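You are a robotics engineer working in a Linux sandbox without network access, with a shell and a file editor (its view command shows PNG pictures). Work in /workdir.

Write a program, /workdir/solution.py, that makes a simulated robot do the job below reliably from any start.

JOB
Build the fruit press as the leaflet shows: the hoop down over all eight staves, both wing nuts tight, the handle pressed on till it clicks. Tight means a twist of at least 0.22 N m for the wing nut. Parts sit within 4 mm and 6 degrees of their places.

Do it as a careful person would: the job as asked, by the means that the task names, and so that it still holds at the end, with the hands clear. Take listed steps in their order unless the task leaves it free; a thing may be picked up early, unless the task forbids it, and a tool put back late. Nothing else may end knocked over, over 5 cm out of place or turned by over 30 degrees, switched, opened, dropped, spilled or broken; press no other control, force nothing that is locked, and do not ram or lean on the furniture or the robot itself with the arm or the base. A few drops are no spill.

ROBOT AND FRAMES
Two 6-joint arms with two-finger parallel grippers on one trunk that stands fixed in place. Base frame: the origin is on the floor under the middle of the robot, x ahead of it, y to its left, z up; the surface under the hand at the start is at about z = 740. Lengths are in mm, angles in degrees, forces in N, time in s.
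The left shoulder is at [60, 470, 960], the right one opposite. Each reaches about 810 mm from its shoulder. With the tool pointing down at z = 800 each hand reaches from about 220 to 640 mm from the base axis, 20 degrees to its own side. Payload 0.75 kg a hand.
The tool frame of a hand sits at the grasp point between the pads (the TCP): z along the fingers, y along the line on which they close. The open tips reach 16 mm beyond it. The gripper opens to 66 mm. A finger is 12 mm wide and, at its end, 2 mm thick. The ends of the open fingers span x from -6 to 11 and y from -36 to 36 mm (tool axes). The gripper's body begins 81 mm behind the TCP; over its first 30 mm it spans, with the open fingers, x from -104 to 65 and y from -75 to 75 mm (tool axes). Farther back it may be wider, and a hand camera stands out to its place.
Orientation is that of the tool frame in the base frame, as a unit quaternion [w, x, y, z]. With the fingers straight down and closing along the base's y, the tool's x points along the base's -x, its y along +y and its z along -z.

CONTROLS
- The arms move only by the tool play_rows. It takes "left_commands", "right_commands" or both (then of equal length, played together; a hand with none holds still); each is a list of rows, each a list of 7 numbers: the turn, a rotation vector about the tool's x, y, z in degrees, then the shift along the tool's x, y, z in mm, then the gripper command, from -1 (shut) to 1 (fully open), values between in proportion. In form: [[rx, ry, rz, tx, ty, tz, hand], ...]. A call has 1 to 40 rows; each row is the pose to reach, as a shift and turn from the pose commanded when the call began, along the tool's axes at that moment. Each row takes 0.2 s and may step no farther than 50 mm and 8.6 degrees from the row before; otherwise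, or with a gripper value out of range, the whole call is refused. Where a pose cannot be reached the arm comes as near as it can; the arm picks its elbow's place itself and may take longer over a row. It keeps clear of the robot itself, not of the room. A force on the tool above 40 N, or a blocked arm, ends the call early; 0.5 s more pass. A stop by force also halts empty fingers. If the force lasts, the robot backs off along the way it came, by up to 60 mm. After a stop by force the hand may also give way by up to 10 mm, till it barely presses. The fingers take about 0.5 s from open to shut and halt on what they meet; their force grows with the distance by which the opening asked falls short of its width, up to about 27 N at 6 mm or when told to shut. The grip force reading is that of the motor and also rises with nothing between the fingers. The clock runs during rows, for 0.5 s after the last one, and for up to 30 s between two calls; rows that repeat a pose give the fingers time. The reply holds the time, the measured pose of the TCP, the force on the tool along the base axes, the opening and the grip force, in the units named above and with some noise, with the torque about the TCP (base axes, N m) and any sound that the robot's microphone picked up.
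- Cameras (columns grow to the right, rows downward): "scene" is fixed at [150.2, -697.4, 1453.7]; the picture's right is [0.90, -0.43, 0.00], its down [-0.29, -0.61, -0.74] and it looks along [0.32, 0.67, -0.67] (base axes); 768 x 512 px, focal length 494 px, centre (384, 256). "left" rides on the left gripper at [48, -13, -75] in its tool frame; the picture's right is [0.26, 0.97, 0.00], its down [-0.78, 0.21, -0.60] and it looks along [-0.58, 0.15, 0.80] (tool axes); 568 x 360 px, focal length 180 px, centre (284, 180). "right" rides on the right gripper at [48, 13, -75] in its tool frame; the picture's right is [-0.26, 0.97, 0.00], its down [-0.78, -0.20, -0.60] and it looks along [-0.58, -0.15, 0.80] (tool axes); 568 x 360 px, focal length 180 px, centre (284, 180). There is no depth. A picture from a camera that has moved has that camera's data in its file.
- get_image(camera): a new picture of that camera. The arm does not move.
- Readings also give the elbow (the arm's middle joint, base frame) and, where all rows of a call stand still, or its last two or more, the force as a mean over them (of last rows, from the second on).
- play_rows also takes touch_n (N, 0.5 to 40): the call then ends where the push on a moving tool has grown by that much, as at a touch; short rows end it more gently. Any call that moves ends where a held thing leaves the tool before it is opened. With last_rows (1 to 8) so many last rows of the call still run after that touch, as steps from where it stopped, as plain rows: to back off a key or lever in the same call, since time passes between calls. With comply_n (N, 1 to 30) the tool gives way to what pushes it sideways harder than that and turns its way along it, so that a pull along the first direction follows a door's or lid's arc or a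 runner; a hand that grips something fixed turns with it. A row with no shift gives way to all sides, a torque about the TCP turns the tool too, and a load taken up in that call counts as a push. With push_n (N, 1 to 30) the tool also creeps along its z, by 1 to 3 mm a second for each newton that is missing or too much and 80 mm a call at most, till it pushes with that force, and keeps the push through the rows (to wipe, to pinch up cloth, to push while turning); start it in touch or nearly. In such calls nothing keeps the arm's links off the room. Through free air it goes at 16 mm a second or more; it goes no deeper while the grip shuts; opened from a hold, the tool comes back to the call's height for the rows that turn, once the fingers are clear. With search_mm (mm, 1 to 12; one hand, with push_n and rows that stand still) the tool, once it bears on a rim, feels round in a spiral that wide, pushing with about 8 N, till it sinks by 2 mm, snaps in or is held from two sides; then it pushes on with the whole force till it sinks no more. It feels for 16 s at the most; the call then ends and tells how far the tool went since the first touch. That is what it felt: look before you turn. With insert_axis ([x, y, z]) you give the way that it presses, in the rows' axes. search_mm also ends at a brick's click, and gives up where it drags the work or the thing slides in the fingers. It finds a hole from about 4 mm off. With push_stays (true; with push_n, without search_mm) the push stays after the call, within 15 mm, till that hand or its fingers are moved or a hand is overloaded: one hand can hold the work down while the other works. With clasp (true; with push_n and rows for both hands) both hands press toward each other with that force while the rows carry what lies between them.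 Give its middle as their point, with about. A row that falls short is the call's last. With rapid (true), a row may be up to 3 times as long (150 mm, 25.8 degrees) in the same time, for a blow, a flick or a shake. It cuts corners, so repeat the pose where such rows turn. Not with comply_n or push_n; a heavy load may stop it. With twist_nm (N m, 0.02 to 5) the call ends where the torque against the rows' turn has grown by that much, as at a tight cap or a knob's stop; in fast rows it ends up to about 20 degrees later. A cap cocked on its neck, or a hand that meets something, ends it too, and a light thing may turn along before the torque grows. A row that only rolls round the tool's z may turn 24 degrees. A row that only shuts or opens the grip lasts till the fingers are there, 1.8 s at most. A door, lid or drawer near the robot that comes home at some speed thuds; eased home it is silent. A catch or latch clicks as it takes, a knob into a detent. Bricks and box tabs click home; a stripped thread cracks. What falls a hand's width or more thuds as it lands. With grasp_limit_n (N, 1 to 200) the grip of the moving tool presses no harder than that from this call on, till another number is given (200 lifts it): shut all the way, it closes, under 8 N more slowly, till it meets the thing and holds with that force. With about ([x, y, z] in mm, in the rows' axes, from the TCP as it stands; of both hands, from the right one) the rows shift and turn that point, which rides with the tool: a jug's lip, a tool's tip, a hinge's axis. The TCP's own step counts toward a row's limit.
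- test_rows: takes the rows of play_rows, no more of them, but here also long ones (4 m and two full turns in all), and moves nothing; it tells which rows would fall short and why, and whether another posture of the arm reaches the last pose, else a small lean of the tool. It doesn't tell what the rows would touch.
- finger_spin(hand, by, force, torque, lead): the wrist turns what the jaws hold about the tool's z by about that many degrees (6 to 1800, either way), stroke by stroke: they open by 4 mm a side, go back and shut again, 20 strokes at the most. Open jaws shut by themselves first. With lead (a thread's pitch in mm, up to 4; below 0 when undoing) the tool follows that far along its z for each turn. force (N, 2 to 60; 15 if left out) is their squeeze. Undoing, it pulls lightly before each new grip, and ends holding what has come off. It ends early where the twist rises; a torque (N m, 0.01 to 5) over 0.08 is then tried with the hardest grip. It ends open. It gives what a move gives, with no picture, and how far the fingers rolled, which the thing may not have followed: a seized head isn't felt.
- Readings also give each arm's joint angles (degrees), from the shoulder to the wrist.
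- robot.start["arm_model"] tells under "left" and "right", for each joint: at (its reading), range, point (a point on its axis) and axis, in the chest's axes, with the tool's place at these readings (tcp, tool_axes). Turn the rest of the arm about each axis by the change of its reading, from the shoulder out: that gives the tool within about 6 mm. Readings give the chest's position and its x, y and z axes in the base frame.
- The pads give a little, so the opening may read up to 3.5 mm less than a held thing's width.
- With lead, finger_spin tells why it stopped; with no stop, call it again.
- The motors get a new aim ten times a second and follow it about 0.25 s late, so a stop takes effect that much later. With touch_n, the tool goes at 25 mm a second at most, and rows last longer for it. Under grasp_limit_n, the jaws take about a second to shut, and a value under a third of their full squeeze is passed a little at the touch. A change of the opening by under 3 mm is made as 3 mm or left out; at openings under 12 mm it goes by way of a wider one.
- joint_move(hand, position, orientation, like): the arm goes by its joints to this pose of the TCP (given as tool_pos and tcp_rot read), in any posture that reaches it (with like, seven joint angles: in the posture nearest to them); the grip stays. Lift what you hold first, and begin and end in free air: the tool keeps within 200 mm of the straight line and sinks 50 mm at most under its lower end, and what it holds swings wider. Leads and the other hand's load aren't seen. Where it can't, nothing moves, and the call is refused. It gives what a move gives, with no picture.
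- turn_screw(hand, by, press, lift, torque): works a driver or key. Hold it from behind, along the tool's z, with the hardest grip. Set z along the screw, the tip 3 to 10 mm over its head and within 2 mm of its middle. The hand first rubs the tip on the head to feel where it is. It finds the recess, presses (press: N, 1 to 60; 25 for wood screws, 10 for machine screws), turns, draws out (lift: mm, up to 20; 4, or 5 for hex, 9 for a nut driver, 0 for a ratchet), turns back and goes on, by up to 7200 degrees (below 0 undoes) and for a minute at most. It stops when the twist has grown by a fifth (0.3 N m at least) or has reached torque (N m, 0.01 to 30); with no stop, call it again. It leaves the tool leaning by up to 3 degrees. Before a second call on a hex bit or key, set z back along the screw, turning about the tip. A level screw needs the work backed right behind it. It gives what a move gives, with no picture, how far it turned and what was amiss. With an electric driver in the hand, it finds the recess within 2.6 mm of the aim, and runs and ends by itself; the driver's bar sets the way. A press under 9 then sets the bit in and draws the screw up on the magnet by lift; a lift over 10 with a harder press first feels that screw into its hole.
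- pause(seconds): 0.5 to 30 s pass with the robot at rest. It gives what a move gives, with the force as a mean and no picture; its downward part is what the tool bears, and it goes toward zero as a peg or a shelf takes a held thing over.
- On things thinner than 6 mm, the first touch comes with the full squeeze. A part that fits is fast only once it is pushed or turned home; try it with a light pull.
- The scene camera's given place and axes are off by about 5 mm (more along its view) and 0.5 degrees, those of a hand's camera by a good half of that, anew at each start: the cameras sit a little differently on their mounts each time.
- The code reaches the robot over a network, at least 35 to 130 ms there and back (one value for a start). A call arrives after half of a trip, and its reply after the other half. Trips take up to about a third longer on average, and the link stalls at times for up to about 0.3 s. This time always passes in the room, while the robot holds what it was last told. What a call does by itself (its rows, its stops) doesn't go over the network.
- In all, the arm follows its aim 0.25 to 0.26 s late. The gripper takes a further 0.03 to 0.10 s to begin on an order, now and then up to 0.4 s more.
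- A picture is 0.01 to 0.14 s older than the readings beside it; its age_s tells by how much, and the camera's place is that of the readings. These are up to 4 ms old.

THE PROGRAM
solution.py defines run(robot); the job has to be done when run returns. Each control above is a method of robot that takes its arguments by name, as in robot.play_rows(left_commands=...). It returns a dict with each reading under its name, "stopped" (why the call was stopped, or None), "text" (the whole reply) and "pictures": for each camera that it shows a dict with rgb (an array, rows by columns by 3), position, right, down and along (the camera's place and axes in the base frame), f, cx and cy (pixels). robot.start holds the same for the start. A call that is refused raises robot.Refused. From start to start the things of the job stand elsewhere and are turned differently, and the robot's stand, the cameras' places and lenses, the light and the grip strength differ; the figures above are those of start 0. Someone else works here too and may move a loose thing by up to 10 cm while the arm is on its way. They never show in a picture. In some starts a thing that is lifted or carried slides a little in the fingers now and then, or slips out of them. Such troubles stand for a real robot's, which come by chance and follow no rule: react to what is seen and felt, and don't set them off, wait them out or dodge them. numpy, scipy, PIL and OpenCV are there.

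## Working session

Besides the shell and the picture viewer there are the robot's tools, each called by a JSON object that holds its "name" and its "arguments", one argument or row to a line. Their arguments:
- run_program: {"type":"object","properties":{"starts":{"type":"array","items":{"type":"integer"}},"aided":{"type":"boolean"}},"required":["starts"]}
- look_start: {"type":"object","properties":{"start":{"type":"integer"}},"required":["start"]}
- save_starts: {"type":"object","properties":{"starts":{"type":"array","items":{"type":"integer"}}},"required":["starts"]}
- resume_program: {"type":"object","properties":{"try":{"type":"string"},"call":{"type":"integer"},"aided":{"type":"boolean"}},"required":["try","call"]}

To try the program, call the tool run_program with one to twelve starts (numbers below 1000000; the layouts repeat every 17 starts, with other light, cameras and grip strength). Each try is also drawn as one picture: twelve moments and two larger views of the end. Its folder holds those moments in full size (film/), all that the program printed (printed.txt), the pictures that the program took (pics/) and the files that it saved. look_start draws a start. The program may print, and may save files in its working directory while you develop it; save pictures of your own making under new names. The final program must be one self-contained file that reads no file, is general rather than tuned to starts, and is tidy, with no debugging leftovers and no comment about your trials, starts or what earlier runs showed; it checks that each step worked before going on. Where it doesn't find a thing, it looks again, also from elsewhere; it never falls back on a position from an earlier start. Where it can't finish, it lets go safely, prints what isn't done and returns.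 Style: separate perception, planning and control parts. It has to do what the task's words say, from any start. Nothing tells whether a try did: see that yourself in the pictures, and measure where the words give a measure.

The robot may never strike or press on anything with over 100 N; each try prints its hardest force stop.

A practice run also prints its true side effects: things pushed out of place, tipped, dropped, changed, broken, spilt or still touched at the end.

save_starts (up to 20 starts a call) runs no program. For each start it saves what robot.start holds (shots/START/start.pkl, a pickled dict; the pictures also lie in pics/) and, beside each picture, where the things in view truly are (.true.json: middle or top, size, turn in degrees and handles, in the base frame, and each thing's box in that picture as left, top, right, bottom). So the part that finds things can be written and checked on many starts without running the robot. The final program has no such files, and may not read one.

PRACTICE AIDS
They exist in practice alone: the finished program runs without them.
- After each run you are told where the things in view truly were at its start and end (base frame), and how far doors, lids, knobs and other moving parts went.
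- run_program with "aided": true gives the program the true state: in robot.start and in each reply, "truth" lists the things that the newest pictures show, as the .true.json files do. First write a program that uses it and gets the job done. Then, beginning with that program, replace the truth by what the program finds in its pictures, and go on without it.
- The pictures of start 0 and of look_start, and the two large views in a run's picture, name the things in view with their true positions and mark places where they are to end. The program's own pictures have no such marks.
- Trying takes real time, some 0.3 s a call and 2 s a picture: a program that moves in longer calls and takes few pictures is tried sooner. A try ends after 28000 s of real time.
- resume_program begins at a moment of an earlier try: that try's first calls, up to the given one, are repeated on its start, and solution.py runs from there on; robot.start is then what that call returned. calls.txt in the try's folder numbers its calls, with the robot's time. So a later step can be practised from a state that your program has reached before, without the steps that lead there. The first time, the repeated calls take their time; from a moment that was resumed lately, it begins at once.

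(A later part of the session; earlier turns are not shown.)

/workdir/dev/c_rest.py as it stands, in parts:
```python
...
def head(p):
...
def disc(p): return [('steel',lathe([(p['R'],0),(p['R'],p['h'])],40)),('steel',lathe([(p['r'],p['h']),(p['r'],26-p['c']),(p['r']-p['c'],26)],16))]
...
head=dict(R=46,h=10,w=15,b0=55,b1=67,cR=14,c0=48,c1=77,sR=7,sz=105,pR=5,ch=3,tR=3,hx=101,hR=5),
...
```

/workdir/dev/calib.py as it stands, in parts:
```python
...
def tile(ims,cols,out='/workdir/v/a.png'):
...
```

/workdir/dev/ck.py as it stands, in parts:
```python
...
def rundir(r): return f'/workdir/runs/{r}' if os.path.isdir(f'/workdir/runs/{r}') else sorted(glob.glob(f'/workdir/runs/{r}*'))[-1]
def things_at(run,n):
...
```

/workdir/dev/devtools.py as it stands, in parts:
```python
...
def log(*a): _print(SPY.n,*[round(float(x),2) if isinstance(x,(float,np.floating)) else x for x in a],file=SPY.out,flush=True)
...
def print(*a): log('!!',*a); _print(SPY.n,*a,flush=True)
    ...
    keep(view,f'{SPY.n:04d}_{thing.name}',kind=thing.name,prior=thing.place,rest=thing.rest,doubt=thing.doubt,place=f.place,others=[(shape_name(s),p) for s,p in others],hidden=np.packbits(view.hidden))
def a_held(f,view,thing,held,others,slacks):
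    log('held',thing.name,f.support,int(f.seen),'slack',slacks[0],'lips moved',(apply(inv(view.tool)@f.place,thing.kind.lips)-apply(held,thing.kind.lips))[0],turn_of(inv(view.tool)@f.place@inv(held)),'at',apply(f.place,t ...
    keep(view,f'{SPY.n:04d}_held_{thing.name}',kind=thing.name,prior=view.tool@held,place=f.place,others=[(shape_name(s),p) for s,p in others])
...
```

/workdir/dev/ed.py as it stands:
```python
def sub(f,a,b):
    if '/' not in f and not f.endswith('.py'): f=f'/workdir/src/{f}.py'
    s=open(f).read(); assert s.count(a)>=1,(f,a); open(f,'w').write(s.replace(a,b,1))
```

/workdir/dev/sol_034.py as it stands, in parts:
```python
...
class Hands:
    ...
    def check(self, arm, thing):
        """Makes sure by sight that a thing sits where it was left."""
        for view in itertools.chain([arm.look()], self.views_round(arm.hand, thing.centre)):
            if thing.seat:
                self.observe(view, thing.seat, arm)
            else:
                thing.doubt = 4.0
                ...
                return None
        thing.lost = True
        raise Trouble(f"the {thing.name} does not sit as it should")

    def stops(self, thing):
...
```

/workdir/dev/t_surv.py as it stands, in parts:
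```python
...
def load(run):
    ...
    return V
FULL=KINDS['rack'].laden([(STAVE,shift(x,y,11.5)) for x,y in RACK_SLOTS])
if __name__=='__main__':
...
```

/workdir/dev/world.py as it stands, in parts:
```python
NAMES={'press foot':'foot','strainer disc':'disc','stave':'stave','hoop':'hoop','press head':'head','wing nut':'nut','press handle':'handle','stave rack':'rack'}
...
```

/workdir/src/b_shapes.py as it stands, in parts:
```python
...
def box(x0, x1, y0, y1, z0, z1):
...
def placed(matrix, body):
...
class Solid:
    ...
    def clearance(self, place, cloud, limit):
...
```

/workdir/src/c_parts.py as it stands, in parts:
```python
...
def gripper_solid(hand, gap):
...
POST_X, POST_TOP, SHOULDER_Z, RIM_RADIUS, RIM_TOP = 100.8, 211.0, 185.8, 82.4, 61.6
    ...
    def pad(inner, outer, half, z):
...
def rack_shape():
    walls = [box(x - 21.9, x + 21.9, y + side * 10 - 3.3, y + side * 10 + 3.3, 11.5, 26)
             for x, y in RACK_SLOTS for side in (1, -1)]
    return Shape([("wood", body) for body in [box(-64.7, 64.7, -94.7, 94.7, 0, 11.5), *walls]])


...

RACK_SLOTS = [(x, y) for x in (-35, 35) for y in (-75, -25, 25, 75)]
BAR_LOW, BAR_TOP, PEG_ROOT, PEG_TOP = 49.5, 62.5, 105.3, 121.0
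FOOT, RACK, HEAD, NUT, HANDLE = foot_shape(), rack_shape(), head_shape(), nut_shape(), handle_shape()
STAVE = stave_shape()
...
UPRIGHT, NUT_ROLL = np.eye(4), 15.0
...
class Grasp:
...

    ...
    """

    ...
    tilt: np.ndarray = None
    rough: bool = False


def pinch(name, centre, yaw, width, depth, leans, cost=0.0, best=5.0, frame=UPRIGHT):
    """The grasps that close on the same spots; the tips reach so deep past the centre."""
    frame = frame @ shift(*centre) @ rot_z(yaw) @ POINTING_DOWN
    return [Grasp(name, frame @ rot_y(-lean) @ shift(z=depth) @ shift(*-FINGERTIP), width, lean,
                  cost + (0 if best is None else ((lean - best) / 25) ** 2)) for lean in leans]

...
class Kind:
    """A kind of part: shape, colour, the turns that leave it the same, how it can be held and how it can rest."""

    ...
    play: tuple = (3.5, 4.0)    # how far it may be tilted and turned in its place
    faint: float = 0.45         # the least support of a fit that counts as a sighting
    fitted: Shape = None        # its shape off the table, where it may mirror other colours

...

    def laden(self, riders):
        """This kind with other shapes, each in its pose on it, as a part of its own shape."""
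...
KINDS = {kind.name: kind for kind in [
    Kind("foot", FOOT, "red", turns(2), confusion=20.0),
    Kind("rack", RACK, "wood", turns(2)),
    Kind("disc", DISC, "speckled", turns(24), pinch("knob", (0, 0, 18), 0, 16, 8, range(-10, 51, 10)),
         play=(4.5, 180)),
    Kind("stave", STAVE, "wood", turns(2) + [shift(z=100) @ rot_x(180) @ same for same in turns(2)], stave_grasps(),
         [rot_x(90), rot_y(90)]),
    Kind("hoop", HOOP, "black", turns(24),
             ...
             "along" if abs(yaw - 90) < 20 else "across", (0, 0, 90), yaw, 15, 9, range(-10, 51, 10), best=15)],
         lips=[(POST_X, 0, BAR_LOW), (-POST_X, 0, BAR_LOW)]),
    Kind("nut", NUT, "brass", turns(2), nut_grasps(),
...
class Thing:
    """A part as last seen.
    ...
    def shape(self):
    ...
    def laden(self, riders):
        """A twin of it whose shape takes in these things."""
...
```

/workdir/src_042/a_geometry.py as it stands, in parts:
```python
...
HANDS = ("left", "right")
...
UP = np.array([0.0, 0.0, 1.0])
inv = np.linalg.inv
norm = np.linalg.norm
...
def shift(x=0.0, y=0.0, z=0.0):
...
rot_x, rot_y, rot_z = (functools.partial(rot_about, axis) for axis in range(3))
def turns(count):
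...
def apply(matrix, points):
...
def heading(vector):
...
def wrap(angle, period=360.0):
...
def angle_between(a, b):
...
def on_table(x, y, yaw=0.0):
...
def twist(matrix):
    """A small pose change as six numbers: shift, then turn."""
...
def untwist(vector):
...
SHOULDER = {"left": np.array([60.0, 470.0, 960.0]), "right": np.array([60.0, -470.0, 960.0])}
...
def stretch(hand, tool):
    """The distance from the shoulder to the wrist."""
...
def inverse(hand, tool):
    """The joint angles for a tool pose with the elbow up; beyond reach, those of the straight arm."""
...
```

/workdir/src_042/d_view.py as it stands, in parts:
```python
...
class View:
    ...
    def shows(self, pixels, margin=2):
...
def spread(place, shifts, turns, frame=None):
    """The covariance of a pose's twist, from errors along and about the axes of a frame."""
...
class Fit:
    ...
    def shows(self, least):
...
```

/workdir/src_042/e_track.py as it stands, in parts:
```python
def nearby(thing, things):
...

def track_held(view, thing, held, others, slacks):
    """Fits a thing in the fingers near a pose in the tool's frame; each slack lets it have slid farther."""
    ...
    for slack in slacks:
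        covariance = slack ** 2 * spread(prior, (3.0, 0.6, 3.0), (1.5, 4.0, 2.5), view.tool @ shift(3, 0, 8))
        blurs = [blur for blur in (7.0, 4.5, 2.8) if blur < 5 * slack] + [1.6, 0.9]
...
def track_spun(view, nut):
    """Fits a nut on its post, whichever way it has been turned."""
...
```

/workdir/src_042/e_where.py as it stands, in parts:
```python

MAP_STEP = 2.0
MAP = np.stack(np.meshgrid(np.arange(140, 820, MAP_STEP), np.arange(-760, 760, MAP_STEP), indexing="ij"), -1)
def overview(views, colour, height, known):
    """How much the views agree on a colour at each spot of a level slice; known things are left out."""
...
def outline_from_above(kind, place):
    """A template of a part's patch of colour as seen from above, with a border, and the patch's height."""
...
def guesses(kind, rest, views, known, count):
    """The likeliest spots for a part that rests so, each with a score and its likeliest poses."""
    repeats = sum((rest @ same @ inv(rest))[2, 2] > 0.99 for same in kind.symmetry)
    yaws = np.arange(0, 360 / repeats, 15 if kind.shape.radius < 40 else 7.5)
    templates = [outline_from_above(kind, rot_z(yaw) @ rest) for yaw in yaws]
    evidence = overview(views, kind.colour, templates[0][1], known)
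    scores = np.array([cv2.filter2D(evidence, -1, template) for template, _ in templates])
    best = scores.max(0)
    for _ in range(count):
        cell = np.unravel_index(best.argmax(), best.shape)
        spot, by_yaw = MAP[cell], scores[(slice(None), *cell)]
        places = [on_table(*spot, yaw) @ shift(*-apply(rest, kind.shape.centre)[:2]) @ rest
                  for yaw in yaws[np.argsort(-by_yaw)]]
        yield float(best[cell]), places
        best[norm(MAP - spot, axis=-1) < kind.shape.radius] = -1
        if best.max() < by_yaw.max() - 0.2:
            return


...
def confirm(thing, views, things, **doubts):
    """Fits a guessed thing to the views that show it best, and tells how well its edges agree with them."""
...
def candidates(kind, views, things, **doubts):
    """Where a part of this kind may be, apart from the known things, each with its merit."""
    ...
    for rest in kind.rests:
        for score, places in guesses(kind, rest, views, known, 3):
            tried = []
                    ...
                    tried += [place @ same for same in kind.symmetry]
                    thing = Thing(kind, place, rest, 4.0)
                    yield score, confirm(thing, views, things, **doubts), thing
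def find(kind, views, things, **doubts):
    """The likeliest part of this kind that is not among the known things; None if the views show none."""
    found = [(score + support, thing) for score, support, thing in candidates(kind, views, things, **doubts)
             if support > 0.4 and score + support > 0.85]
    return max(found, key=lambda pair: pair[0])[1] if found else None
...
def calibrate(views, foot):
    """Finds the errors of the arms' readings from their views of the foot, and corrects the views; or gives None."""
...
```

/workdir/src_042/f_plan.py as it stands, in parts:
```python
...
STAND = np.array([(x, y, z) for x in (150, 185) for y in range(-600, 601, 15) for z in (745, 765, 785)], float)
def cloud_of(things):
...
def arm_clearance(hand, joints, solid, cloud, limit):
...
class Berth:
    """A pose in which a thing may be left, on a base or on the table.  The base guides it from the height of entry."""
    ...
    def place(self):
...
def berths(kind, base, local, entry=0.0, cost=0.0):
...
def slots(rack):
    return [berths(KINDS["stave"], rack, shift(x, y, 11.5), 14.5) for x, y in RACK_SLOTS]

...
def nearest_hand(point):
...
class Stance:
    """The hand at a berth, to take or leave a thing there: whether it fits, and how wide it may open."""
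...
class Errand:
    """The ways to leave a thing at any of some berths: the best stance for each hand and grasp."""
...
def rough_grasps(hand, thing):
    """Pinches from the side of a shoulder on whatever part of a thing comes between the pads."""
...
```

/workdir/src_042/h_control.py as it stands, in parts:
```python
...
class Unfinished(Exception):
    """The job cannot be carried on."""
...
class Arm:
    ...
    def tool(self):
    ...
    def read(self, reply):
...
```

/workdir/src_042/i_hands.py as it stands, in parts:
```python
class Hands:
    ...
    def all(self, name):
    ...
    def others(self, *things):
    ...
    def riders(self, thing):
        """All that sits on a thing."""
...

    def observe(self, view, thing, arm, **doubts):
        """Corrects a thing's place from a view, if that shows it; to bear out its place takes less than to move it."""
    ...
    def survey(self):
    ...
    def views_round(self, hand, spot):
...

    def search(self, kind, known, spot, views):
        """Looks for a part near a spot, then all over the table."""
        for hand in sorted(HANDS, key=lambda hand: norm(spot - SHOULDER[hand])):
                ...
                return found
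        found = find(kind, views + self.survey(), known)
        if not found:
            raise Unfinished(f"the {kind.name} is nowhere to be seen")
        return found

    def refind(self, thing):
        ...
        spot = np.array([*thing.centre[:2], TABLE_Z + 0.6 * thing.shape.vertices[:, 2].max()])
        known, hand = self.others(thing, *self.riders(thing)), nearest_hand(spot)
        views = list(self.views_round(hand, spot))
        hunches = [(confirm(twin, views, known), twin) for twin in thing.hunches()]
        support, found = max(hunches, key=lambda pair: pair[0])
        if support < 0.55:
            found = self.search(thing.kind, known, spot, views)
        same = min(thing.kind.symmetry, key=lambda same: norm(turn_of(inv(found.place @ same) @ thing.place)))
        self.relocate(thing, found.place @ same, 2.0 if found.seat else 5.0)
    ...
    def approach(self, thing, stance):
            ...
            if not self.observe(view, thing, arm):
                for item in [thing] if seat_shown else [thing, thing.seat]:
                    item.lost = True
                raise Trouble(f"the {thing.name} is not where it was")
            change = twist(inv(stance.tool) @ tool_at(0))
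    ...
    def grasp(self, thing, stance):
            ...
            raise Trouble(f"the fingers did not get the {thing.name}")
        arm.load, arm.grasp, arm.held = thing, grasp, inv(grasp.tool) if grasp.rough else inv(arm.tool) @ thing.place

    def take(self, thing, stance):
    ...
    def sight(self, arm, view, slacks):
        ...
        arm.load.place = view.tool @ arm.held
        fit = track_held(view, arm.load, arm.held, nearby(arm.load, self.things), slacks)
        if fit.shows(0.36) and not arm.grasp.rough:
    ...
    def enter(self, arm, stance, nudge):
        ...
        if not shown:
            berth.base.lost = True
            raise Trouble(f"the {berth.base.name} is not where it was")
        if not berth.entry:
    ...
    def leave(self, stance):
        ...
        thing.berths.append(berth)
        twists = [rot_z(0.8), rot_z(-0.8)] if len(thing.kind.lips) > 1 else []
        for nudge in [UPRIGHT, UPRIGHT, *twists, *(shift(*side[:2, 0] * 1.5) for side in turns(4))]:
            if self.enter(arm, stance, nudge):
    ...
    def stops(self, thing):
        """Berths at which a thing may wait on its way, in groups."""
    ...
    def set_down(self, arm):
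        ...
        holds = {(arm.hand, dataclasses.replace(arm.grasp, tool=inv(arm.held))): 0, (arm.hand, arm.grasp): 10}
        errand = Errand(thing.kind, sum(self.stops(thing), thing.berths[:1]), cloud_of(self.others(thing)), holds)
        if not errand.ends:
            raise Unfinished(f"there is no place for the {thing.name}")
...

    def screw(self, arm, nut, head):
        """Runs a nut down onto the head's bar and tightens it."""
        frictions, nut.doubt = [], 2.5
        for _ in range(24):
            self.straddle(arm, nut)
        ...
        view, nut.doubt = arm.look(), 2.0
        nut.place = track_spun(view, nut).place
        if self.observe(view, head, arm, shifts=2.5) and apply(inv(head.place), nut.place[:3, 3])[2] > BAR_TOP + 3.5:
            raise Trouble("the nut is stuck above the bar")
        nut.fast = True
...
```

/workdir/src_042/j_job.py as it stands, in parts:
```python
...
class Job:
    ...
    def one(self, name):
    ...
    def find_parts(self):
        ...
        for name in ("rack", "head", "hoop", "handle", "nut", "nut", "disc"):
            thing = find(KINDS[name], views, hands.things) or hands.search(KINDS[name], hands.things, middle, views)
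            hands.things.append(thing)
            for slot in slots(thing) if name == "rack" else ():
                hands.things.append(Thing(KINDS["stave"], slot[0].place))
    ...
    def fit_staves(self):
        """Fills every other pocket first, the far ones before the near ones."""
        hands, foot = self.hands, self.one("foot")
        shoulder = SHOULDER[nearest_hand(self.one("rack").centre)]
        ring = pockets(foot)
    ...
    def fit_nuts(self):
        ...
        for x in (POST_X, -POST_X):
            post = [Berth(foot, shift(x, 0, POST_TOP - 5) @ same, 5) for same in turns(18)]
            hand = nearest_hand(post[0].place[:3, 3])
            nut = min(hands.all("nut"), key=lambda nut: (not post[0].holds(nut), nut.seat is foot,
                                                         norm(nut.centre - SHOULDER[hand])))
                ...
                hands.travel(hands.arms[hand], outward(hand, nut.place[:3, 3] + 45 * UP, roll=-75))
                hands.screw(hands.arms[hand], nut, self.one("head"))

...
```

```bash
cd /workdir/dev; cat > e_tmp.py <<'EOF'
from ed import sub
sub('c_parts', """    rough: bool = False

""", """    rough: bool = False

    @property
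    def give(self):
        \"\"\"How far the part may sit off its pose, along and about the tool's axes; flat faces line up with the pads.\"\"\"
        return np.array((3, 0.3, 3, 0.15, 4, 0.15) if self.name == "faces" else (3, 0.6, 3, 1.5, 4, 2.5))

""")
sub('c_parts', """    faint: float = 0.45 """, """    wiggle: float = 0.0         # the turn that is tried where it does not go in
    faint: float = 0.45 """)
sub('c_parts', """         [rot_x(90), rot_y(90)]),""", """         [rot_x(90), rot_y(90)], wiggle=2.5),""")
sub('c_parts', """(-POST_X, 0, BAR_LOW)]),""", """(-POST_X, 0, BAR_LOW)], wiggle=0.8),""")
sub('e_track', """def track_held(view, thing, held, others, slacks):""", """def track_held(view, thing, held, give, others, slacks):""")
sub('e_track', """spread(prior, (3.0, 0.6, 3.0), (1.5, 4.0, 2.5), view.tool""", """spread(prior, give[:3], give[3:], view.tool""")
sub('i_hands', """track_held(view, arm.load, arm.held, nearby(""", """track_held(view, arm.load, arm.held, arm.grasp.give, nearby(""")
sub('i_hands', """        arm.load, arm.grasp, arm.held = thing, grasp, inv(grasp.tool) if grasp.rough else inv(arm.tool) @ thing.place
""", """        offset = twist(inv(arm.tool) @ thing.place @ grasp.tool) * (grasp.give > 0.5) * (not grasp.rough)
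        arm.load, arm.grasp, arm.held = thing, grasp, untwist(offset) @ inv(grasp.tool)
""")
sub('i_hands', """        twists = [rot_z(0.8), rot_z(-0.8)] if len(thing.kind.lips) > 1 else []
        for nudge in [UPRIGHT, UPRIGHT, *twists, *(""", """        wiggles = [rot_z(way * thing.kind.wiggle) for way in (1, -1) if thing.kind.wiggle]
        for nudge in [UPRIGHT, UPRIGHT, *wiggles, *(""")
sub('i_hands', """            berth.base.lost = True
""", """            self.lose(berth.base)
""")
sub('i_hands', """                for item in [thing] if seat_shown else [thing, thing.seat]:
                    item.lost = True
""", """                thing.lost = True
                self.lose(None if seat_shown else thing.seat)
""")
sub('i_hands', """    def observe(self""", """    @staticmethod
    def lose(thing):
        \"\"\"Notes that a thing has to be looked for, and all that it sits on.\"\"\"
        while thing:
            thing.lost, thing = True, thing.seat

    def observe(self""")
sub('i_hands', """        found = find(kind, views + self.survey(), known)
        if not found:
            raise Unfinished(f"the {kind.name} is nowhere to be seen")
        return found
""", """        found = find(kind, views + self.survey(), known) or hunch
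        if not found:
            raise Unfinished(f"the {kind.name} is nowhere to be seen")
        return found
""")
sub('i_hands', """    def search(self, kind, known, spot, views):
        \"\"\"Looks for a part near a spot, then all over the table.\"\"\"""", """    def search(self, kind, known, spot, views, hunch=None):
        \"\"\"Looks for a part near a spot, then all over the table; a hunch is a weak sighting that counts only then.\"\"\"""")
sub('i_hands', """        known, hand = self.others(thing, *self.riders(thing)), nearest_hand(spot)
        views = list(self.views_round(hand, spot))
        hunches = [(confirm(twin, views, known), twin) for twin in thing.hunches()]
        support, found = max(hunches, key=lambda pair: pair[0])
        if support < 0.55:
            found = self.search(thing.kind, known, spot, views)
""", """        known, whole = self.others(thing, *self.riders(thing)), thing.laden(self.riders(thing))
        views = list(self.views_round(nearest_hand(spot), spot))
        support, found = max([(confirm(twin, views, known), twin) for twin in whole.hunches()], key=lambda pair: pair[0])
        if support < 0.55:
            found = self.search(whole.kind, known, spot, views, support > thing.kind.faint and found)
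""")
sub('i_hands', """        errand = Errand(thing.kind, sum(self.stops(thing), thing.berths[:1]), cloud_of(self.others(thing)), holds)
""", """        stops = [berth for group in self.stops(thing) for berth in group
                 if all(norm((group[0].place - tried.place)[:2, 3]) > 12 for tried in thing.berths[1:])]
        errand = Errand(thing.kind, thing.berths[:1] + stops, cloud_of(self.others(thing)), holds)
""")
sub('i_hands', """        \"\"\"Frees a hand by leaving its thing at a stop, or where it was taken from.\"\"\"""", """        \"\"\"Frees a hand by leaving its thing where it was taken from, or at a stop that has not been tried.\"\"\"""")
sub('i_hands', """        nut.place = track_spun(view, nut).place
        if self.observe(view, head, arm, shifts=2.5) and apply(inv(head.place), nut.place[:3, 3])[2] > BAR_TOP + 3.5:
""", """        shown, fit = self.observe(view, head, arm, shifts=2.5), track_spun(view, nut)
        nut.place = fit.place
        if shown and fit.shows(0.5) and apply(inv(head.place), nut.place[:3, 3])[2] > BAR_TOP + 3.5:
""")
sub('i_hands', """    def screw(self, arm, nut, head):""", """    def screw(self, arm, nut):""")
sub('i_hands', """        frictions, nut.doubt = [], 2.5
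""", """        head, frictions, nut.doubt = nut.seat, [], 2.5
""")
sub('j_job', """        hands, foot = self.hands, self.one("foot")
        upright =""", """        hands, head = self.hands, self.one("head")
        upright =""")
sub('j_job', """[Berth(foot, shift(x, 0, POST_TOP - 5) @ same, 5)""", """[Berth(head, shift(x, 0, POST_TOP - SHOULDER_Z + BAR_LOW - 5) @ same, 5)""")
sub('j_job', "nut.seat is foot,", "nut.seat is head,")
sub('j_job', """nut, self.one("head"))""", "nut)")
sub('j_job', """            thing = find(KINDS[name], views, hands.things) or hands.search(KINDS[name], hands.things, middle, views)
            hands.things.append(thing)
""", """            kind = KINDS[name].laden([(STAVE, slot) for slot in RACK_SLOTS if name == "rack"])
            thing = find(kind, views, hands.things) or hands.search(kind, hands.things, middle, views)
            thing.kind = KINDS[name]
            hands.things.append(thing)
""")
sub('b_shapes' if 'RACK_SLOTS = ' in open('/workdir/src/b_shapes.py').read() else 'c_parts', "RACK_SLOTS = [(x, y) for x in", "RACK_SLOTS = [shift(x, y, 11.5) for x in")
sub('c_parts', """    walls = [box(x - 21.9, x + 21.9, y + side * 10 - 3.3, y + side * 10 + 3.3, 11.5, 26)
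             for x, y in RACK_SLOTS for side in (1, -1)]""", """    walls = [placed(slot @ same, box(-21.9, 21.9, 6.7, 13.3, 0, 14.5)) for slot in RACK_SLOTS for same in turns(2)]""")
sub('f_plan', "rack, shift(x, y, 11.5), 14.5) for x, y in RACK_SLOTS]", "rack, slot, 14.5) for slot in RACK_SLOTS]")
sub('e_where', "thing = Thing(kind, place, rest, 4.0)", "thing = Thing(kind, place, rest, max(4.0, kind.shape.radius / 10))")
sub('e_where', """             if support > 0.4 and score + support > 0.85]""", """             if support > 0.4 and score + support > 0.85 and all(norm(thing.centre - item.centre) > 12 for item in things)]""")
sub('/workdir/dev/devtools.py', "def a_held(f,view,thing,held,others,slacks)", "def a_held(f,view,thing,held,give,others,slacks)")
sub('/workdir/dev/t_surv.py', "[(STAVE,shift(x,y,11.5)) for x,y in RACK_SLOTS]", "[(STAVE,s) for s in RACK_SLOTS]")
EOF
python e_tmp.py; cat > t_surv2.py <<'EOF'
from t_surv import *
for run in sys.argv[1:]:
    V=load(run); out=run
    for doubts in ({"shifts": 5.0, "turns": 3.0}, {}):
        c=sorted(candidates(KINDS['foot'],V,[],**doubts),key=lambda c:-c[0]-c[1]); foot=c[0][2]; out+=' foot %.2f/%.2f'%c[0][:2]; calibrate(V,foot)
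    t=time.time(); c=sorted(candidates(FULL,V,[foot]),key=lambda c:-c[0]-c[1])
    print(out,'rack',[(round(a,2),round(b,2)) for a,b,_ in c],round(time.time()-t),flush=True)
EOF
export OMP_NUM_THREADS=1 OPENBLAS_NUM_THREADS=1; echo 041_start29 042_start38 042_start41 042_start39 041_start20 041_start21 040_start4 040_start7 040_start3 040_start9| xargs -n 5 -P 2 python t_surv2.py 2>&1 | sed 's/np.float64//g' | sort
```

```text
040_start3 foot 0.55/0.64 foot 0.58/0.65 rack [(0.49, (0.7)), (0.41, (0.16)), (0.4, (0.12))] 2
040_start4 foot 0.52/0.69 foot 0.59/0.67 rack [(0.49, (0.73)), (0.44, (0.23)), (0.41, (0.12))] 2
040_start7 foot 0.46/0.62 foot 0.61/0.62 rack [(0.47, (0.27)), (0.41, (0.21)), (0.5, (0.12))] 3
040_start9 foot 0.48/0.67 foot 0.59/0.66 rack [(0.5, (0.67)), (0.49, (0.13)), (0.45, (0.17))] 3
041_start20 foot 0.56/0.66 foot 0.60/0.67 rack [(0.46, (0.71)), (0.46, (0.12)), (0.42, (0.15))] 2
041_start21 foot 0.53/0.62 foot 0.59/0.62 rack [(0.47, (0.68)), (0.45, (0.12)), (0.42, (0.13))] 2
041_start29 foot 0.56/0.64 foot 0.57/0.64 rack [(0.45, (0.28)), (0.43, (0.17)), (0.42, (0.17))] 4
042_start38 foot 0.52/0.65 foot 0.58/0.65 rack [(0.49, (0.25)), (0.44, (0.23)), (0.4, (0.12))] 2
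042_start39 foot 0.55/0.66 foot 0.59/0.65 rack [(0.52, (0.61)), (0.44, (0.16)), (0.48, (0.1))] 4
042_start41 foot 0.46/0.68 foot 0.60/0.68 rack [(0.47, (0.26)), (0.47, (0.08)), (0.43, (0.11))] 3
```

```bash
cd /workdir/dev; cat > t_surv3.py <<'EOF'
from t_surv import *
ims=[]
for run in sys.argv[1:]:
    f=f'/tmp/cal_{run}.pkl'
    if os.path.exists(f): V,fp=pickle.load(open(f,'rb')); foot=Thing(KINDS['foot'],fp)
    else:
        V=load(run)
        for doubts in ({"shifts": 5.0, "turns": 3.0}, {}):
            foot=find(KINDS['foot'],V,[],**doubts); calibrate(V,foot)
    tr=[t for v in V for t in v.d['truth'] if t['name']=='stave rack'][0]
    known=[(foot.shape,foot.place)]
    g=next(guesses(FULL,UPRIGHT,V,known,3)); print(run,tr['centre'],tr['yaw'],g[1][0][:2,3],heading(g[1][0][:2,0]),outline_from_above(FULL,UPRIGHT)[1])
    for h in (0,10,30,100):
        E=overview(V,'wood',h,known); c=((np.array(tr['centre'][:2])-MAP[0,0])/2).astype(int)
        im=np.uint8(127+127*np.pad(E,90)[c[0]:c[0]+180,c[1]:c[1]+180]); ims.append(cv2.cvtColor(cv2.resize(im,None,fx=1.5,fy=1.5),8))
tile(ims,4)
EOF
python t_surv3.py 041_start29 042_start38 042_start41
```

```text
041_start29 [528.0, 148.0, 753.0] -93.0 [496. 162.] 0.0 12.506949238763125
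042_start38 [529.0, 260.0, 753.0] -92.0 [494. 274.] 0.0 12.506949238763125
042_start41 [559.0, 207.0, 753.0] -89.0 [212. 284.] 0.0 12.506949238763125
```

View /workdir/v/a.png

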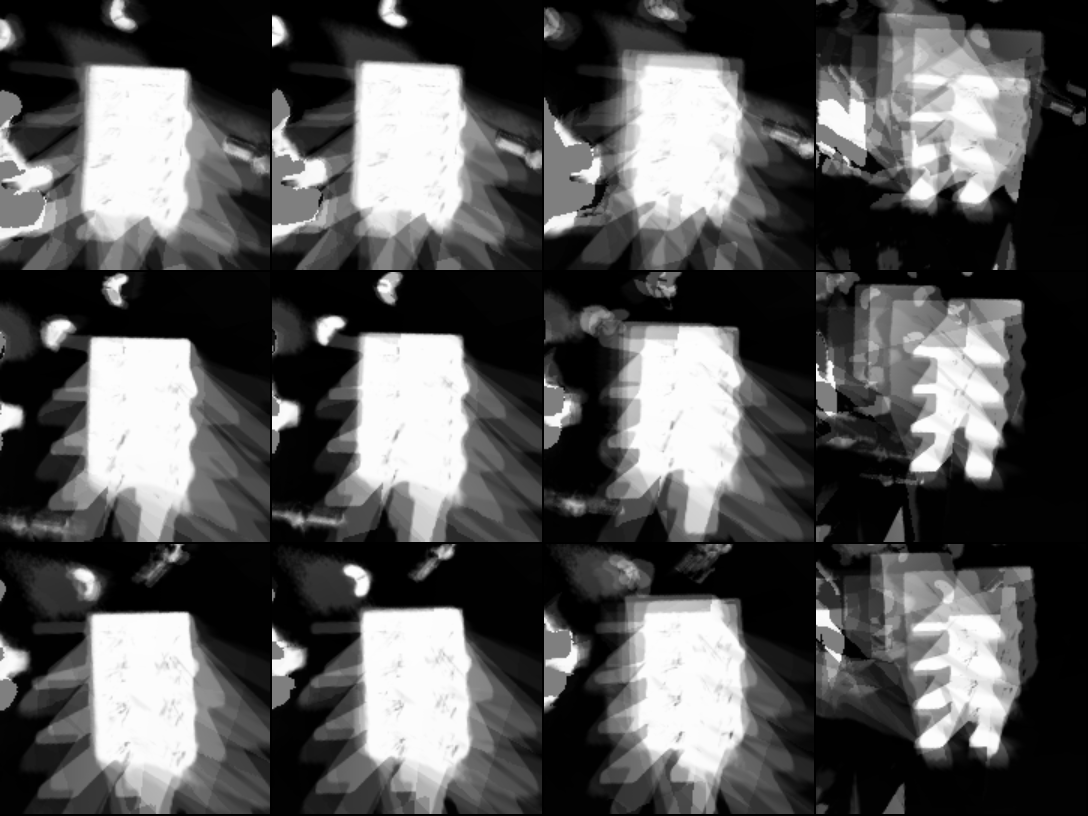

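```bash
cd /workdir/dev; cat > t_surv4.py <<'EOF'
from t_surv import *
V=load('041_start29')
for doubts in ({"shifts": 5.0, "turns": 3.0},):
    foot=find(KINDS['foot'],V,[],**doubts); calibrate(V,foot)
E=overview(V,'wood',12.5,[(foot.shape,foot.place)]); c=((np.array([528,148])-MAP[0,0])/2).astype(int)
for yaw in (0,45,90):
    T,h=outline_from_above(FULL,rot_z(yaw)); S=cv2.filter2D(E,-1,T); print(yaw,T.shape,T.max(),T.min(),T.sum(),S[c[0],c[1]],S.max(),MAP[np.unravel_index(S.argmax(),S.shape)])
print(sum((UPRIGHT @ same)[2, 2] > 0.99 for same in FULL.symmetry))
im=np.hstack([np.uint8(127+127*np.sign(outline_from_above(FULL,rot_z(y))[0])) for y in (0,45,90)])
tile([cv2.cvtColor(im,8),cv2.cvtColor(np.uint8(127+127*E),8)],1)
EOF
python t_surv4.py
```

```text
0 (143, 143) 8.097166e-05 -0.00028735632 -2.2351742e-08 0.2803575 0.4481062 [494. 162.]
45 (143, 143) 8.136697e-05 -0.00020833334 2.2351742e-08 0.3307472 0.36228 [502. 138.]
90 (143, 143) 8.097166e-05 -0.00028735632 -7.450581e-09 0.40318614 0.4208549 [524. 144.]
2
```

View /workdir/v/a.png

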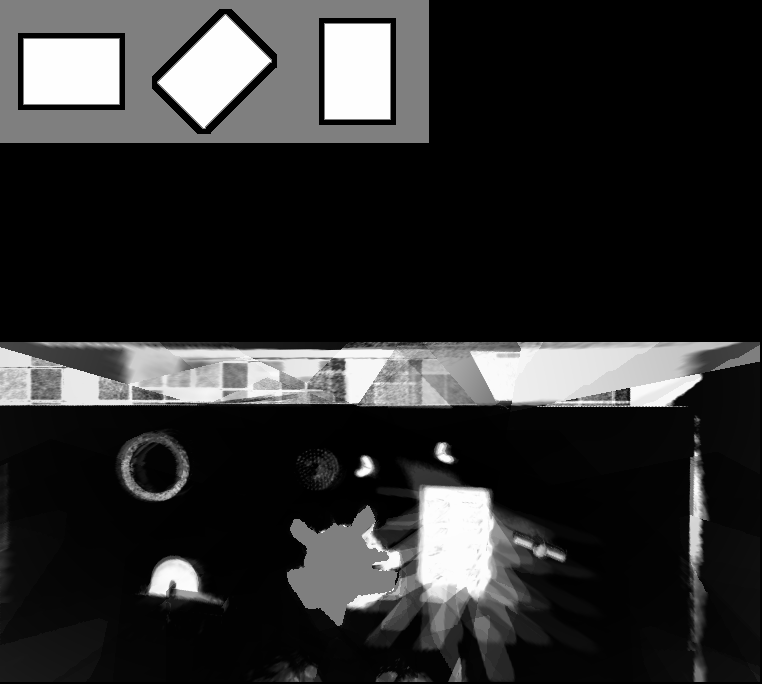

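```bash
cd /workdir/dev; cat > e_tmp.py <<'EOF'
from ed import sub
sub('e_where', """    evidence = overview(views, kind.colour, templates[0][1], known)
""", """    evidence = overview(views, kind.colour, templates[0][1], known)
    evidence -= kind.shadowy * (1 - evidence ** 2)
""")
sub('e_where', """        cell = np.unravel_index(best.argmax(), best.shape)
        spot, by_yaw = MAP[cell], scores[(slice(None), *cell)]
        places = [on_table(*spot, yaw) @ shift(*-apply(rest, kind.shape.centre)[:2]) @ rest
                  for yaw in yaws[np.argsort(-by_yaw)]]
        yield float(best[cell]), places
        best[norm(MAP - spot, axis=-1) < kind.shape.radius] = -1
        if best.max() < by_yaw.max() - 0.2:
            return
""", """        score, apart = best.max(), norm(MAP - MAP[np.unravel_index(best.argmax(), best.shape)], axis=-1)
        spots, near = MAP[apart < 0.4 * kind.shape.radius], scores[:, apart < 0.4 * kind.shape.radius]
        yield score, [on_table(*spots[near[k].argmax()], yaws[k]) @ shift(*-apply(rest, kind.shape.centre)[:2]) @ rest
                      for k in np.argsort(-near.max(1))]
        best[apart < kind.shape.radius] = -1
        if best.max() < score - 0.2:
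            return
""")
sub('e_where', "kind.shadowy", "SHARP")
sub('e_where', "MAP_STEP = 2.0", "SHARP = 0.5\nMAP_STEP = 2.0")
sub('c_parts', """Kind("rack", RACK, "wood", turns(2)),""", """Kind("rack", RACK, "wood", turns(2), confusion=60.0),""")
EOF
python e_tmp.py; cat > t_surv5.py <<'EOF'
from t_surv import *
import calib
def cal(run):
    V=load(run); f=f'/tmp/cal_{run}.pk'
    if not os.path.exists(f):
        for doubts in ({"shifts": 5.0, "turns": 3.0}, {}):
            foot=find(KINDS['foot'],V,[],**doubts); calibrate(V,foot)
        pickle.dump(([(v.camera,v.tool) for v in V],foot.place),open(f,'wb'))
    C,P=pickle.load(open(f,'rb'))
    for v,(c,t) in zip(V,C): v.camera,v.tool=c,t
    return V,Thing(KINDS['foot'],P)
if __name__=='__main__':
  for run in sys.argv[1:]:
    V,foot=cal(run); out=run
    truth={t['name']+str(t['centre']):t for v in V for t in v.d['truth']}.values()
    for sh in (0,.5):
        guesses.__globals__['SHARP']=sh; out+='\n   '; known=[(foot.shape,foot.place)]
        for name in ('foot','rack','head','hoop','handle','nut','disc'):
            kind=FULL if name=='rack' else KINDS[name]
            T=[t for t in truth if NAMES.get(t['name'])==name or name=='rack' and t['name']=='stave rack']
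            G=list(guesses(kind,kind.rests[name=='nut'],V,known if name!='foot' else [],5))
            d=[min(norm(apply(p[0],kind.shape.centre)[:2]-t['centre'][:2]) for t in T) for s,p in G]
            out+=name+' '+','.join('%.2f'%s+('(%d)'%e if e<45 else '') for (s,p),e in zip(G,d))+'  '
            if name=='rack': known.append((FULL.shape,on_table(*T[0]['centre'][:2],T[0]['yaw'])))
    print(out,flush=True)
EOF
export OMP_NUM_THREADS=1 OPENBLAS_NUM_THREADS=1; echo 041_start29 042_start38 042_start41 042_start39 041_start21 040_start7 042_start44 042_start47| xargs -n 4 -P 2 python t_surv5.py 2>&1
```

```text
041_start29
   foot 0.57(4)  rack 0.45(34),0.43,0.42,0.39,0.38  head 0.68(7)  hoop 0.75(5)  handle 0.76(5)  nut 0.78(2),0.77(3)  disc 0.76(3)  
   foot 0.67(7)  rack 0.54(2),0.42,0.39,0.37,0.37  head 0.79(7)  hoop 0.83(5)  handle 0.85(5)  nut 0.69(2),0.66(3),0.58,0.52,0.49  disc 0.76(3)  
041_start21
   foot 0.59(19)  rack 0.48(5),0.45,0.42,0.42,0.41  head 0.87(6)  hoop 0.74(4)  handle 0.71(3)  nut 0.75(2),0.55(5),0.50,0.45,0.41  disc 0.66(3)  
   foot 0.66(19)  rack 0.60(6),0.46,0.39,0.38,0.36  head 0.88(6)  hoop 0.79(4)  handle 0.80(3)  nut 0.64(4),0.58,0.52,0.43,0.40  disc 0.55(1)  
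042_start38
   foot 0.58(17)  rack 0.49(37),0.44,0.40,0.39,0.37  head 0.86(4)  hoop 0.75(6)  handle 0.70(5),0.53,0.52,0.51,0.50  nut 0.83(4),0.65(5),0.54,0.50,0.48  disc 0.69(3)  
   foot 0.66(17)  rack 0.55(6),0.42,0.41,0.37,0.36  head 0.88(4)  hoop 0.81(6)  handle 0.78(5),0.59,0.54,0.50,0.49  nut 0.76(4)  disc 0.60(3)  
040_start7
   foot 0.61(26)  rack 0.50,0.47(37),0.41,0.41,0.39  head 0.80(15)  hoop 0.73(14)  handle 0.77(12),0.63,0.56,0.54,0.50  nut 0.80(9),0.67(14),0.54,0.41,0.33  disc 0.69(12)  
   foot 0.70(26)  rack 0.58(13),0.49,0.38,0.35,0.35  head 0.87(15)  hoop 0.79(15)  handle 0.80(12),0.66,0.58,0.57,0.51  nut 0.71(9),0.54(14),0.52,0.40,0.35  disc 0.72(12)  
042_start41
   foot 0.60(24)  rack 0.47,0.47(35),0.43,0.40,0.39  head 0.79(12)  hoop 0.75(11)  handle 0.78(10),0.60,0.53,0.52,0.51  nut 0.84(7),0.77(12),0.58,0.51,0.42  disc 0.78(9)  
   foot 0.69(26)  rack 0.58(11),0.48,0.37,0.36,0.35  head 0.86(12)  hoop 0.82(12)  handle 0.80(8)  nut 0.81(7),0.69(12),0.60,0.56,0.46  disc 0.81(9)  
042_start44
   foot 0.57(21)  rack 0.56(5),0.42,0.36,0.34,0.33  head 0.82(6)  hoop 0.75(4)  handle 0.56(16),0.52,0.52,0.51,0.50  nut 0.82(8),0.81(3)  disc 0.68(3)  
   foot 0.65(20)  rack 0.69(5)  head 0.89(6)  hoop 0.82(4)  handle 0.58(16),0.54,0.53,0.50,0.50  nut 0.77(8),0.75(5),0.62,0.59,0.48  disc 0.61(3),0.48,0.30,0.28,0.26  
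042_start39
   foot 0.59(23)  rack 0.52(4),0.48,0.44,0.42,0.36  head 0.82(7)  hoop 0.76(6)  handle 0.64(4),0.51,0.50,0.50,0.49  nut 0.77(4),0.74(3),0.58,0.42,0.41  disc 0.76(3)  
   foot 0.70(23)  rack 0.68(5)  head 0.87(7)  hoop 0.83(6)  handle 0.74(4),0.55,0.52,0.50,0.50  nut 0.65(3),0.63(3),0.59,0.44,0.33  disc 0.72(3)  
042_start47
   foot 0.57(17)  rack 0.54(2),0.47,0.41,0.40,0.38  head 0.69(2)  hoop 0.78(0)  handle 0.59(3),0.53,0.52,0.50,0.50  nut 0.83(1),0.77(1)  disc 0.77(1)  
   foot 0.66(17)  rack 0.68(2)  head 0.78(2)  hoop 0.84(0)  handle 0.71(3),0.61,0.56,0.52,0.51  nut 0.75(1),0.68(2),0.56,0.44,0.39  disc 0.74(1)  
```

```bash
cd /workdir/dev; cat > e_tmp.py <<'EOF'
from ed import sub
sub('e_where', """    evidence -= SHARP * (1 - evidence ** 2)
""", """    evidence -= 0.5 * (1 - evidence ** 2) * (kind.shape.radius > 50)
""")
sub('e_where', "SHARP = 0.5\n", "")
sub('e_where', '''    """The likeliest spots for a part that rests so, each with a score and its likeliest poses."""''', '''    """The likeliest spots for a part that rests so, each with a score and its likeliest poses.

    On a large part all views agree, so what only some of them show counts against it.
    """''')
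sub('e_where', "guesses(kind, rest, views, known, 3)", "guesses(kind, rest, views, known, 5 if len(kind.rests) == 1 else 3)")
EOF
python e_tmp.py; cat > t_flat.py <<'EOF'
from ck import *
import collections
S=collections.defaultdict(list)
G=[g for g in KINDS['stave'].grasps if g.name=='faces'][0]
for run in sys.argv[1:]:
    grasps=[(int(l.split()[0]),l.split()[3],l.split()[5],int(l.split()[6])) for l in open(rundir(run)+'/log.txt') if '== GRASP' in l]
    held=last=None; cnt=0
    for v in views(run,'*_held_stave'):
        g=[g for g in grasps if g[0]<=v.n][-1]; d=v.d
        if g[2]!='faces' or g[3]<15: continue
        if g!=last:
            grasp=[x for x in KINDS['stave'].grasps if x.name=='faces' and x.lean==g[3]][0]
            off=twist(inv(v.tool)@d['prior']@grasp.tool); held=untwist(off*(grasp.give>.5))@inv(grasp.tool); last=g; cnt=0
        cnt+=1
        if cnt>12: continue
        fit=track_held(v,Thing(KINDS['stave'],d['prior']),held,G.give,[(KINDS[k].shape,p) for k,p in d['others']],(1,3) if cnt%5 in(1,2) else (.12,1))
        if fit.shows(.36): held=inv(v.tool)@fit.place
        P=v.tool@held; c=apply(P,STAVE.centre)
        T=[t for t in d['truth'] if NAMES.get(t['name'])=='stave' and norm(t['centre']-c)<14]
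        if T: S[g[3]].append([fit.support,wrap(heading(P[:2,0])-T[0]['yaw'],180),angle_between(P[:3,2],UP)-T[0]['tilt'],wrap(heading(d['place'][:2,0])-T[0]['yaw'],180),angle_between(d['place'][:3,2],UP)-T[0]['tilt']])
for k,v in sorted(S.items()):
    v=np.array(v); print(k,len(v),'support',v[:,0].mean().round(2),v[:,0].min().round(2),'rms new yaw,tilt / old',np.sqrt((v[:,1:]**2).mean(0)),'max',abs(v[:,1:]).max(0))
EOF
export OMP_NUM_THREADS=1 OPENBLAS_NUM_THREADS=1; (python t_flat.py $(cd ../runs; ls -d 042_*) > /tmp/o1.txt 2>&1 &); python t_flat.py $(cd ../runs; ls -d 041_*) 2>&1 | tail -12; sleep 45; cat /tmp/o1.txt
```

```text
15 65 support 0.74 0.58 rms new yaw,tilt / old [0.54 0.67 0.63 0.7 ] max [1.49 1.37 1.4  1.28]
20 35 support 0.74 0.51 rms new yaw,tilt / old [0.29 0.81 0.41 0.83] max [0.59 1.93 0.94 1.84]
25 25 support 0.74 0.54 rms new yaw,tilt / old [0.46 0.73 0.72 2.  ] max [0.95 1.68 2.23 7.14]
30 10 support 0.74 0.61 rms new yaw,tilt / old [0.32 0.55 0.37 0.57] max [0.48 1.07 0.58 1.  ]
35 15 support 0.71 0.37 rms new yaw,tilt / old [0.62 0.55 1.3  0.69] max [1.03 0.81 4.58 1.11]
40 10 support 0.54 0.3 rms new yaw,tilt / old [0.37 2.02 3.23 5.47] max [ 0.61  4.51  6.23 10.83]
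15 40 support 0.74 0.65 rms new yaw,tilt / old [0.55 0.61 0.56 0.67] max [1.18 0.93 1.02 1.07]
20 37 support 0.73 0.61 rms new yaw,tilt / old [0.54 0.65 2.1  0.7 ] max [1.31 1.4  5.01 1.45]
25 35 support 0.73 0.45 rms new yaw,tilt / old [0.46 0.77 0.5  0.79] max [1.01 1.91 1.22 1.88]
40 5 support 0.63 0.53 rms new yaw,tilt / old [0.37 0.43 0.43 0.3 ] max [0.6  0.69 0.68 0.43]
```

```bash
cd /workdir/dev; cat > t_far.py <<'EOF'
from ck import *
T=things_at('042_start35',207); disc=one(T,'disc'); print(disc.centre, one(T,'foot').place[:3,3])
O=[t for t in T if t is not disc]; around=cloud_of(O)
for hand in HANDS:
    G=list(rough_grasps(hand,disc)); print(hand,len(G),norm((disc.centre-SHOULDER[hand])[:2]))
    St=[Stance(hand,g,Berth(None,disc.place,0,g.cost),True) for g in G]
    ok=[s for s in St if np.isfinite(s.cost)]; print(len(ok),'posture ok')
    for s in sorted(ok,key=lambda s:s.cost)[:400:25]:
        j=inverse(hand,s.tool); so=gripper_solid(hand,round(s.grasp.width)+7)
        print(s.grasp.lean,round(s.grasp.width),round(s.cost,1),round(stretch(hand,s.tool)),j.round(),'table',round(so.clearance(s.tool,STAND,20),1),'things',round(so.clearance(s.tool,around,20),1),'arm',round(arm_clearance(hand,j,so,around,20),1))
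EOF
python t_far.py
```

```text
[663.79  26.65 753.  ] [355.84   8.89 740.  ]
left 28 749.0786349319002
0 posture ok
right 0 781.8086319311626
0 posture ok
```

```bash
cd /workdir/dev; cat >> t_far.py <<'EOF'
for g in list(rough_grasps('left',disc))[::3]:
    t=disc.place@g.tool; print(g.lean,round(g.width),round(stretch('left',t)),inverse('left',t).round(),[ (round(stretch('left',x)),inverse('left',x)[1].round(1)) for x in (shift(z=30)@t,t@shift(z=-25),t@shift(z=-55))])
import json
print(pickle.load(open('/workdir/shots/0/start.pkl','rb'))['arm_model']['left'])
EOF
python t_far.py | cut -c1-1500 | tail -12
```

```text
0 posture ok
45 16 595 [  36.   73.   33.   -0.   29. -180.] [(593, np.float64(68.9)), (576, np.float64(63.9)), (554, np.float64(56.1))]
50 16 591 [36. 72. 37. -0. 21.  0.] [(589, np.float64(68.2)), (570, np.float64(63.8)), (546, np.float64(56.1))]
50 13 585 [ 36.  69.  41.  -0.  19. -20.] [(583, np.float64(65.5)), (564, np.float64(61.6)), (541, np.float64(54.3))]
50 16 588 [  36.   71.   39.   -0.   19. -180.] [(585, np.float64(67.3)), (567, np.float64(63.3)), (543, np.float64(55.8))]
50 13 582 [ 36.  69.  44.   0.  18. 160.] [(579, np.float64(64.8)), (561, np.float64(61.3)), (537, np.float64(54.0))]
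55 16 581 [36. 70. 44.  0. 11. -0.] [(578, np.float64(65.9)), (559, np.float64(62.6)), (533, np.float64(55.4))]
50 9 593 [  42.   74.   35.  -40.   31. -127.] [(590, np.float64(69.6)), (574, np.float64(65.6)), (553, np.float64(58.2))]
55 16 591 [ 42.  74.  37. -52.  27.  64.] [(588, np.float64(69.4)), (571, np.float64(65.7)), (547, np.float64(58.4))]
55 16 594 [ 31.  74.  34.  49.  28. -61.] [(591, np.float64(70.2)), (574, np.float64(66.0)), (551, np.float64(58.6))]
55 15 589 [ 30.  72.  39.  53.  27. -65.] [(586, np.float64(68.3)), (569, np.float64(64.7)), (546, np.float64(57.6))]
{'at': [26.5, 4.23, 0.0, 91.67, 0.08, 85.32, 26.32], 'range': [[-175.0, 175.0], [-104.0, 70.0], [0.0, 0.0], [2.0, 178.0], [-175.0, 175.0], [-105.0, 126.0], [-175.0, 175.0]], 'point': [[60.0, 470.0, -48.0], [60.0, 470.0, 0.0], [60.0, 470.0, 0.0], [132.9, 433.6, 294.8], [311.0, 344.8, 274.2], [400.0, 300.5, 263.9], [397.9, 301.3, 159.2]], 'axis': [[0.0, 0.0, -1.0], [0.4463, 0.8949, 0.0], [0.0, 0.0, 0.0], [0.4463, 0.8949, 0.0], [-0.8902, 0.4439, 0.1028], [0.4461, 0.895, -0.0014], [0.0197, -0.0082, 0.9998]], 'slides': [False, False, False, False, False, False, False], 'tcp': [396.1, 302.1, 64.2], 'tool_axes': [[-0.9998, 0.0022, 0.0189], [0.0023, 1.0, 0.0082], [-0.0189, 0.0082, -0.9998]]}
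```

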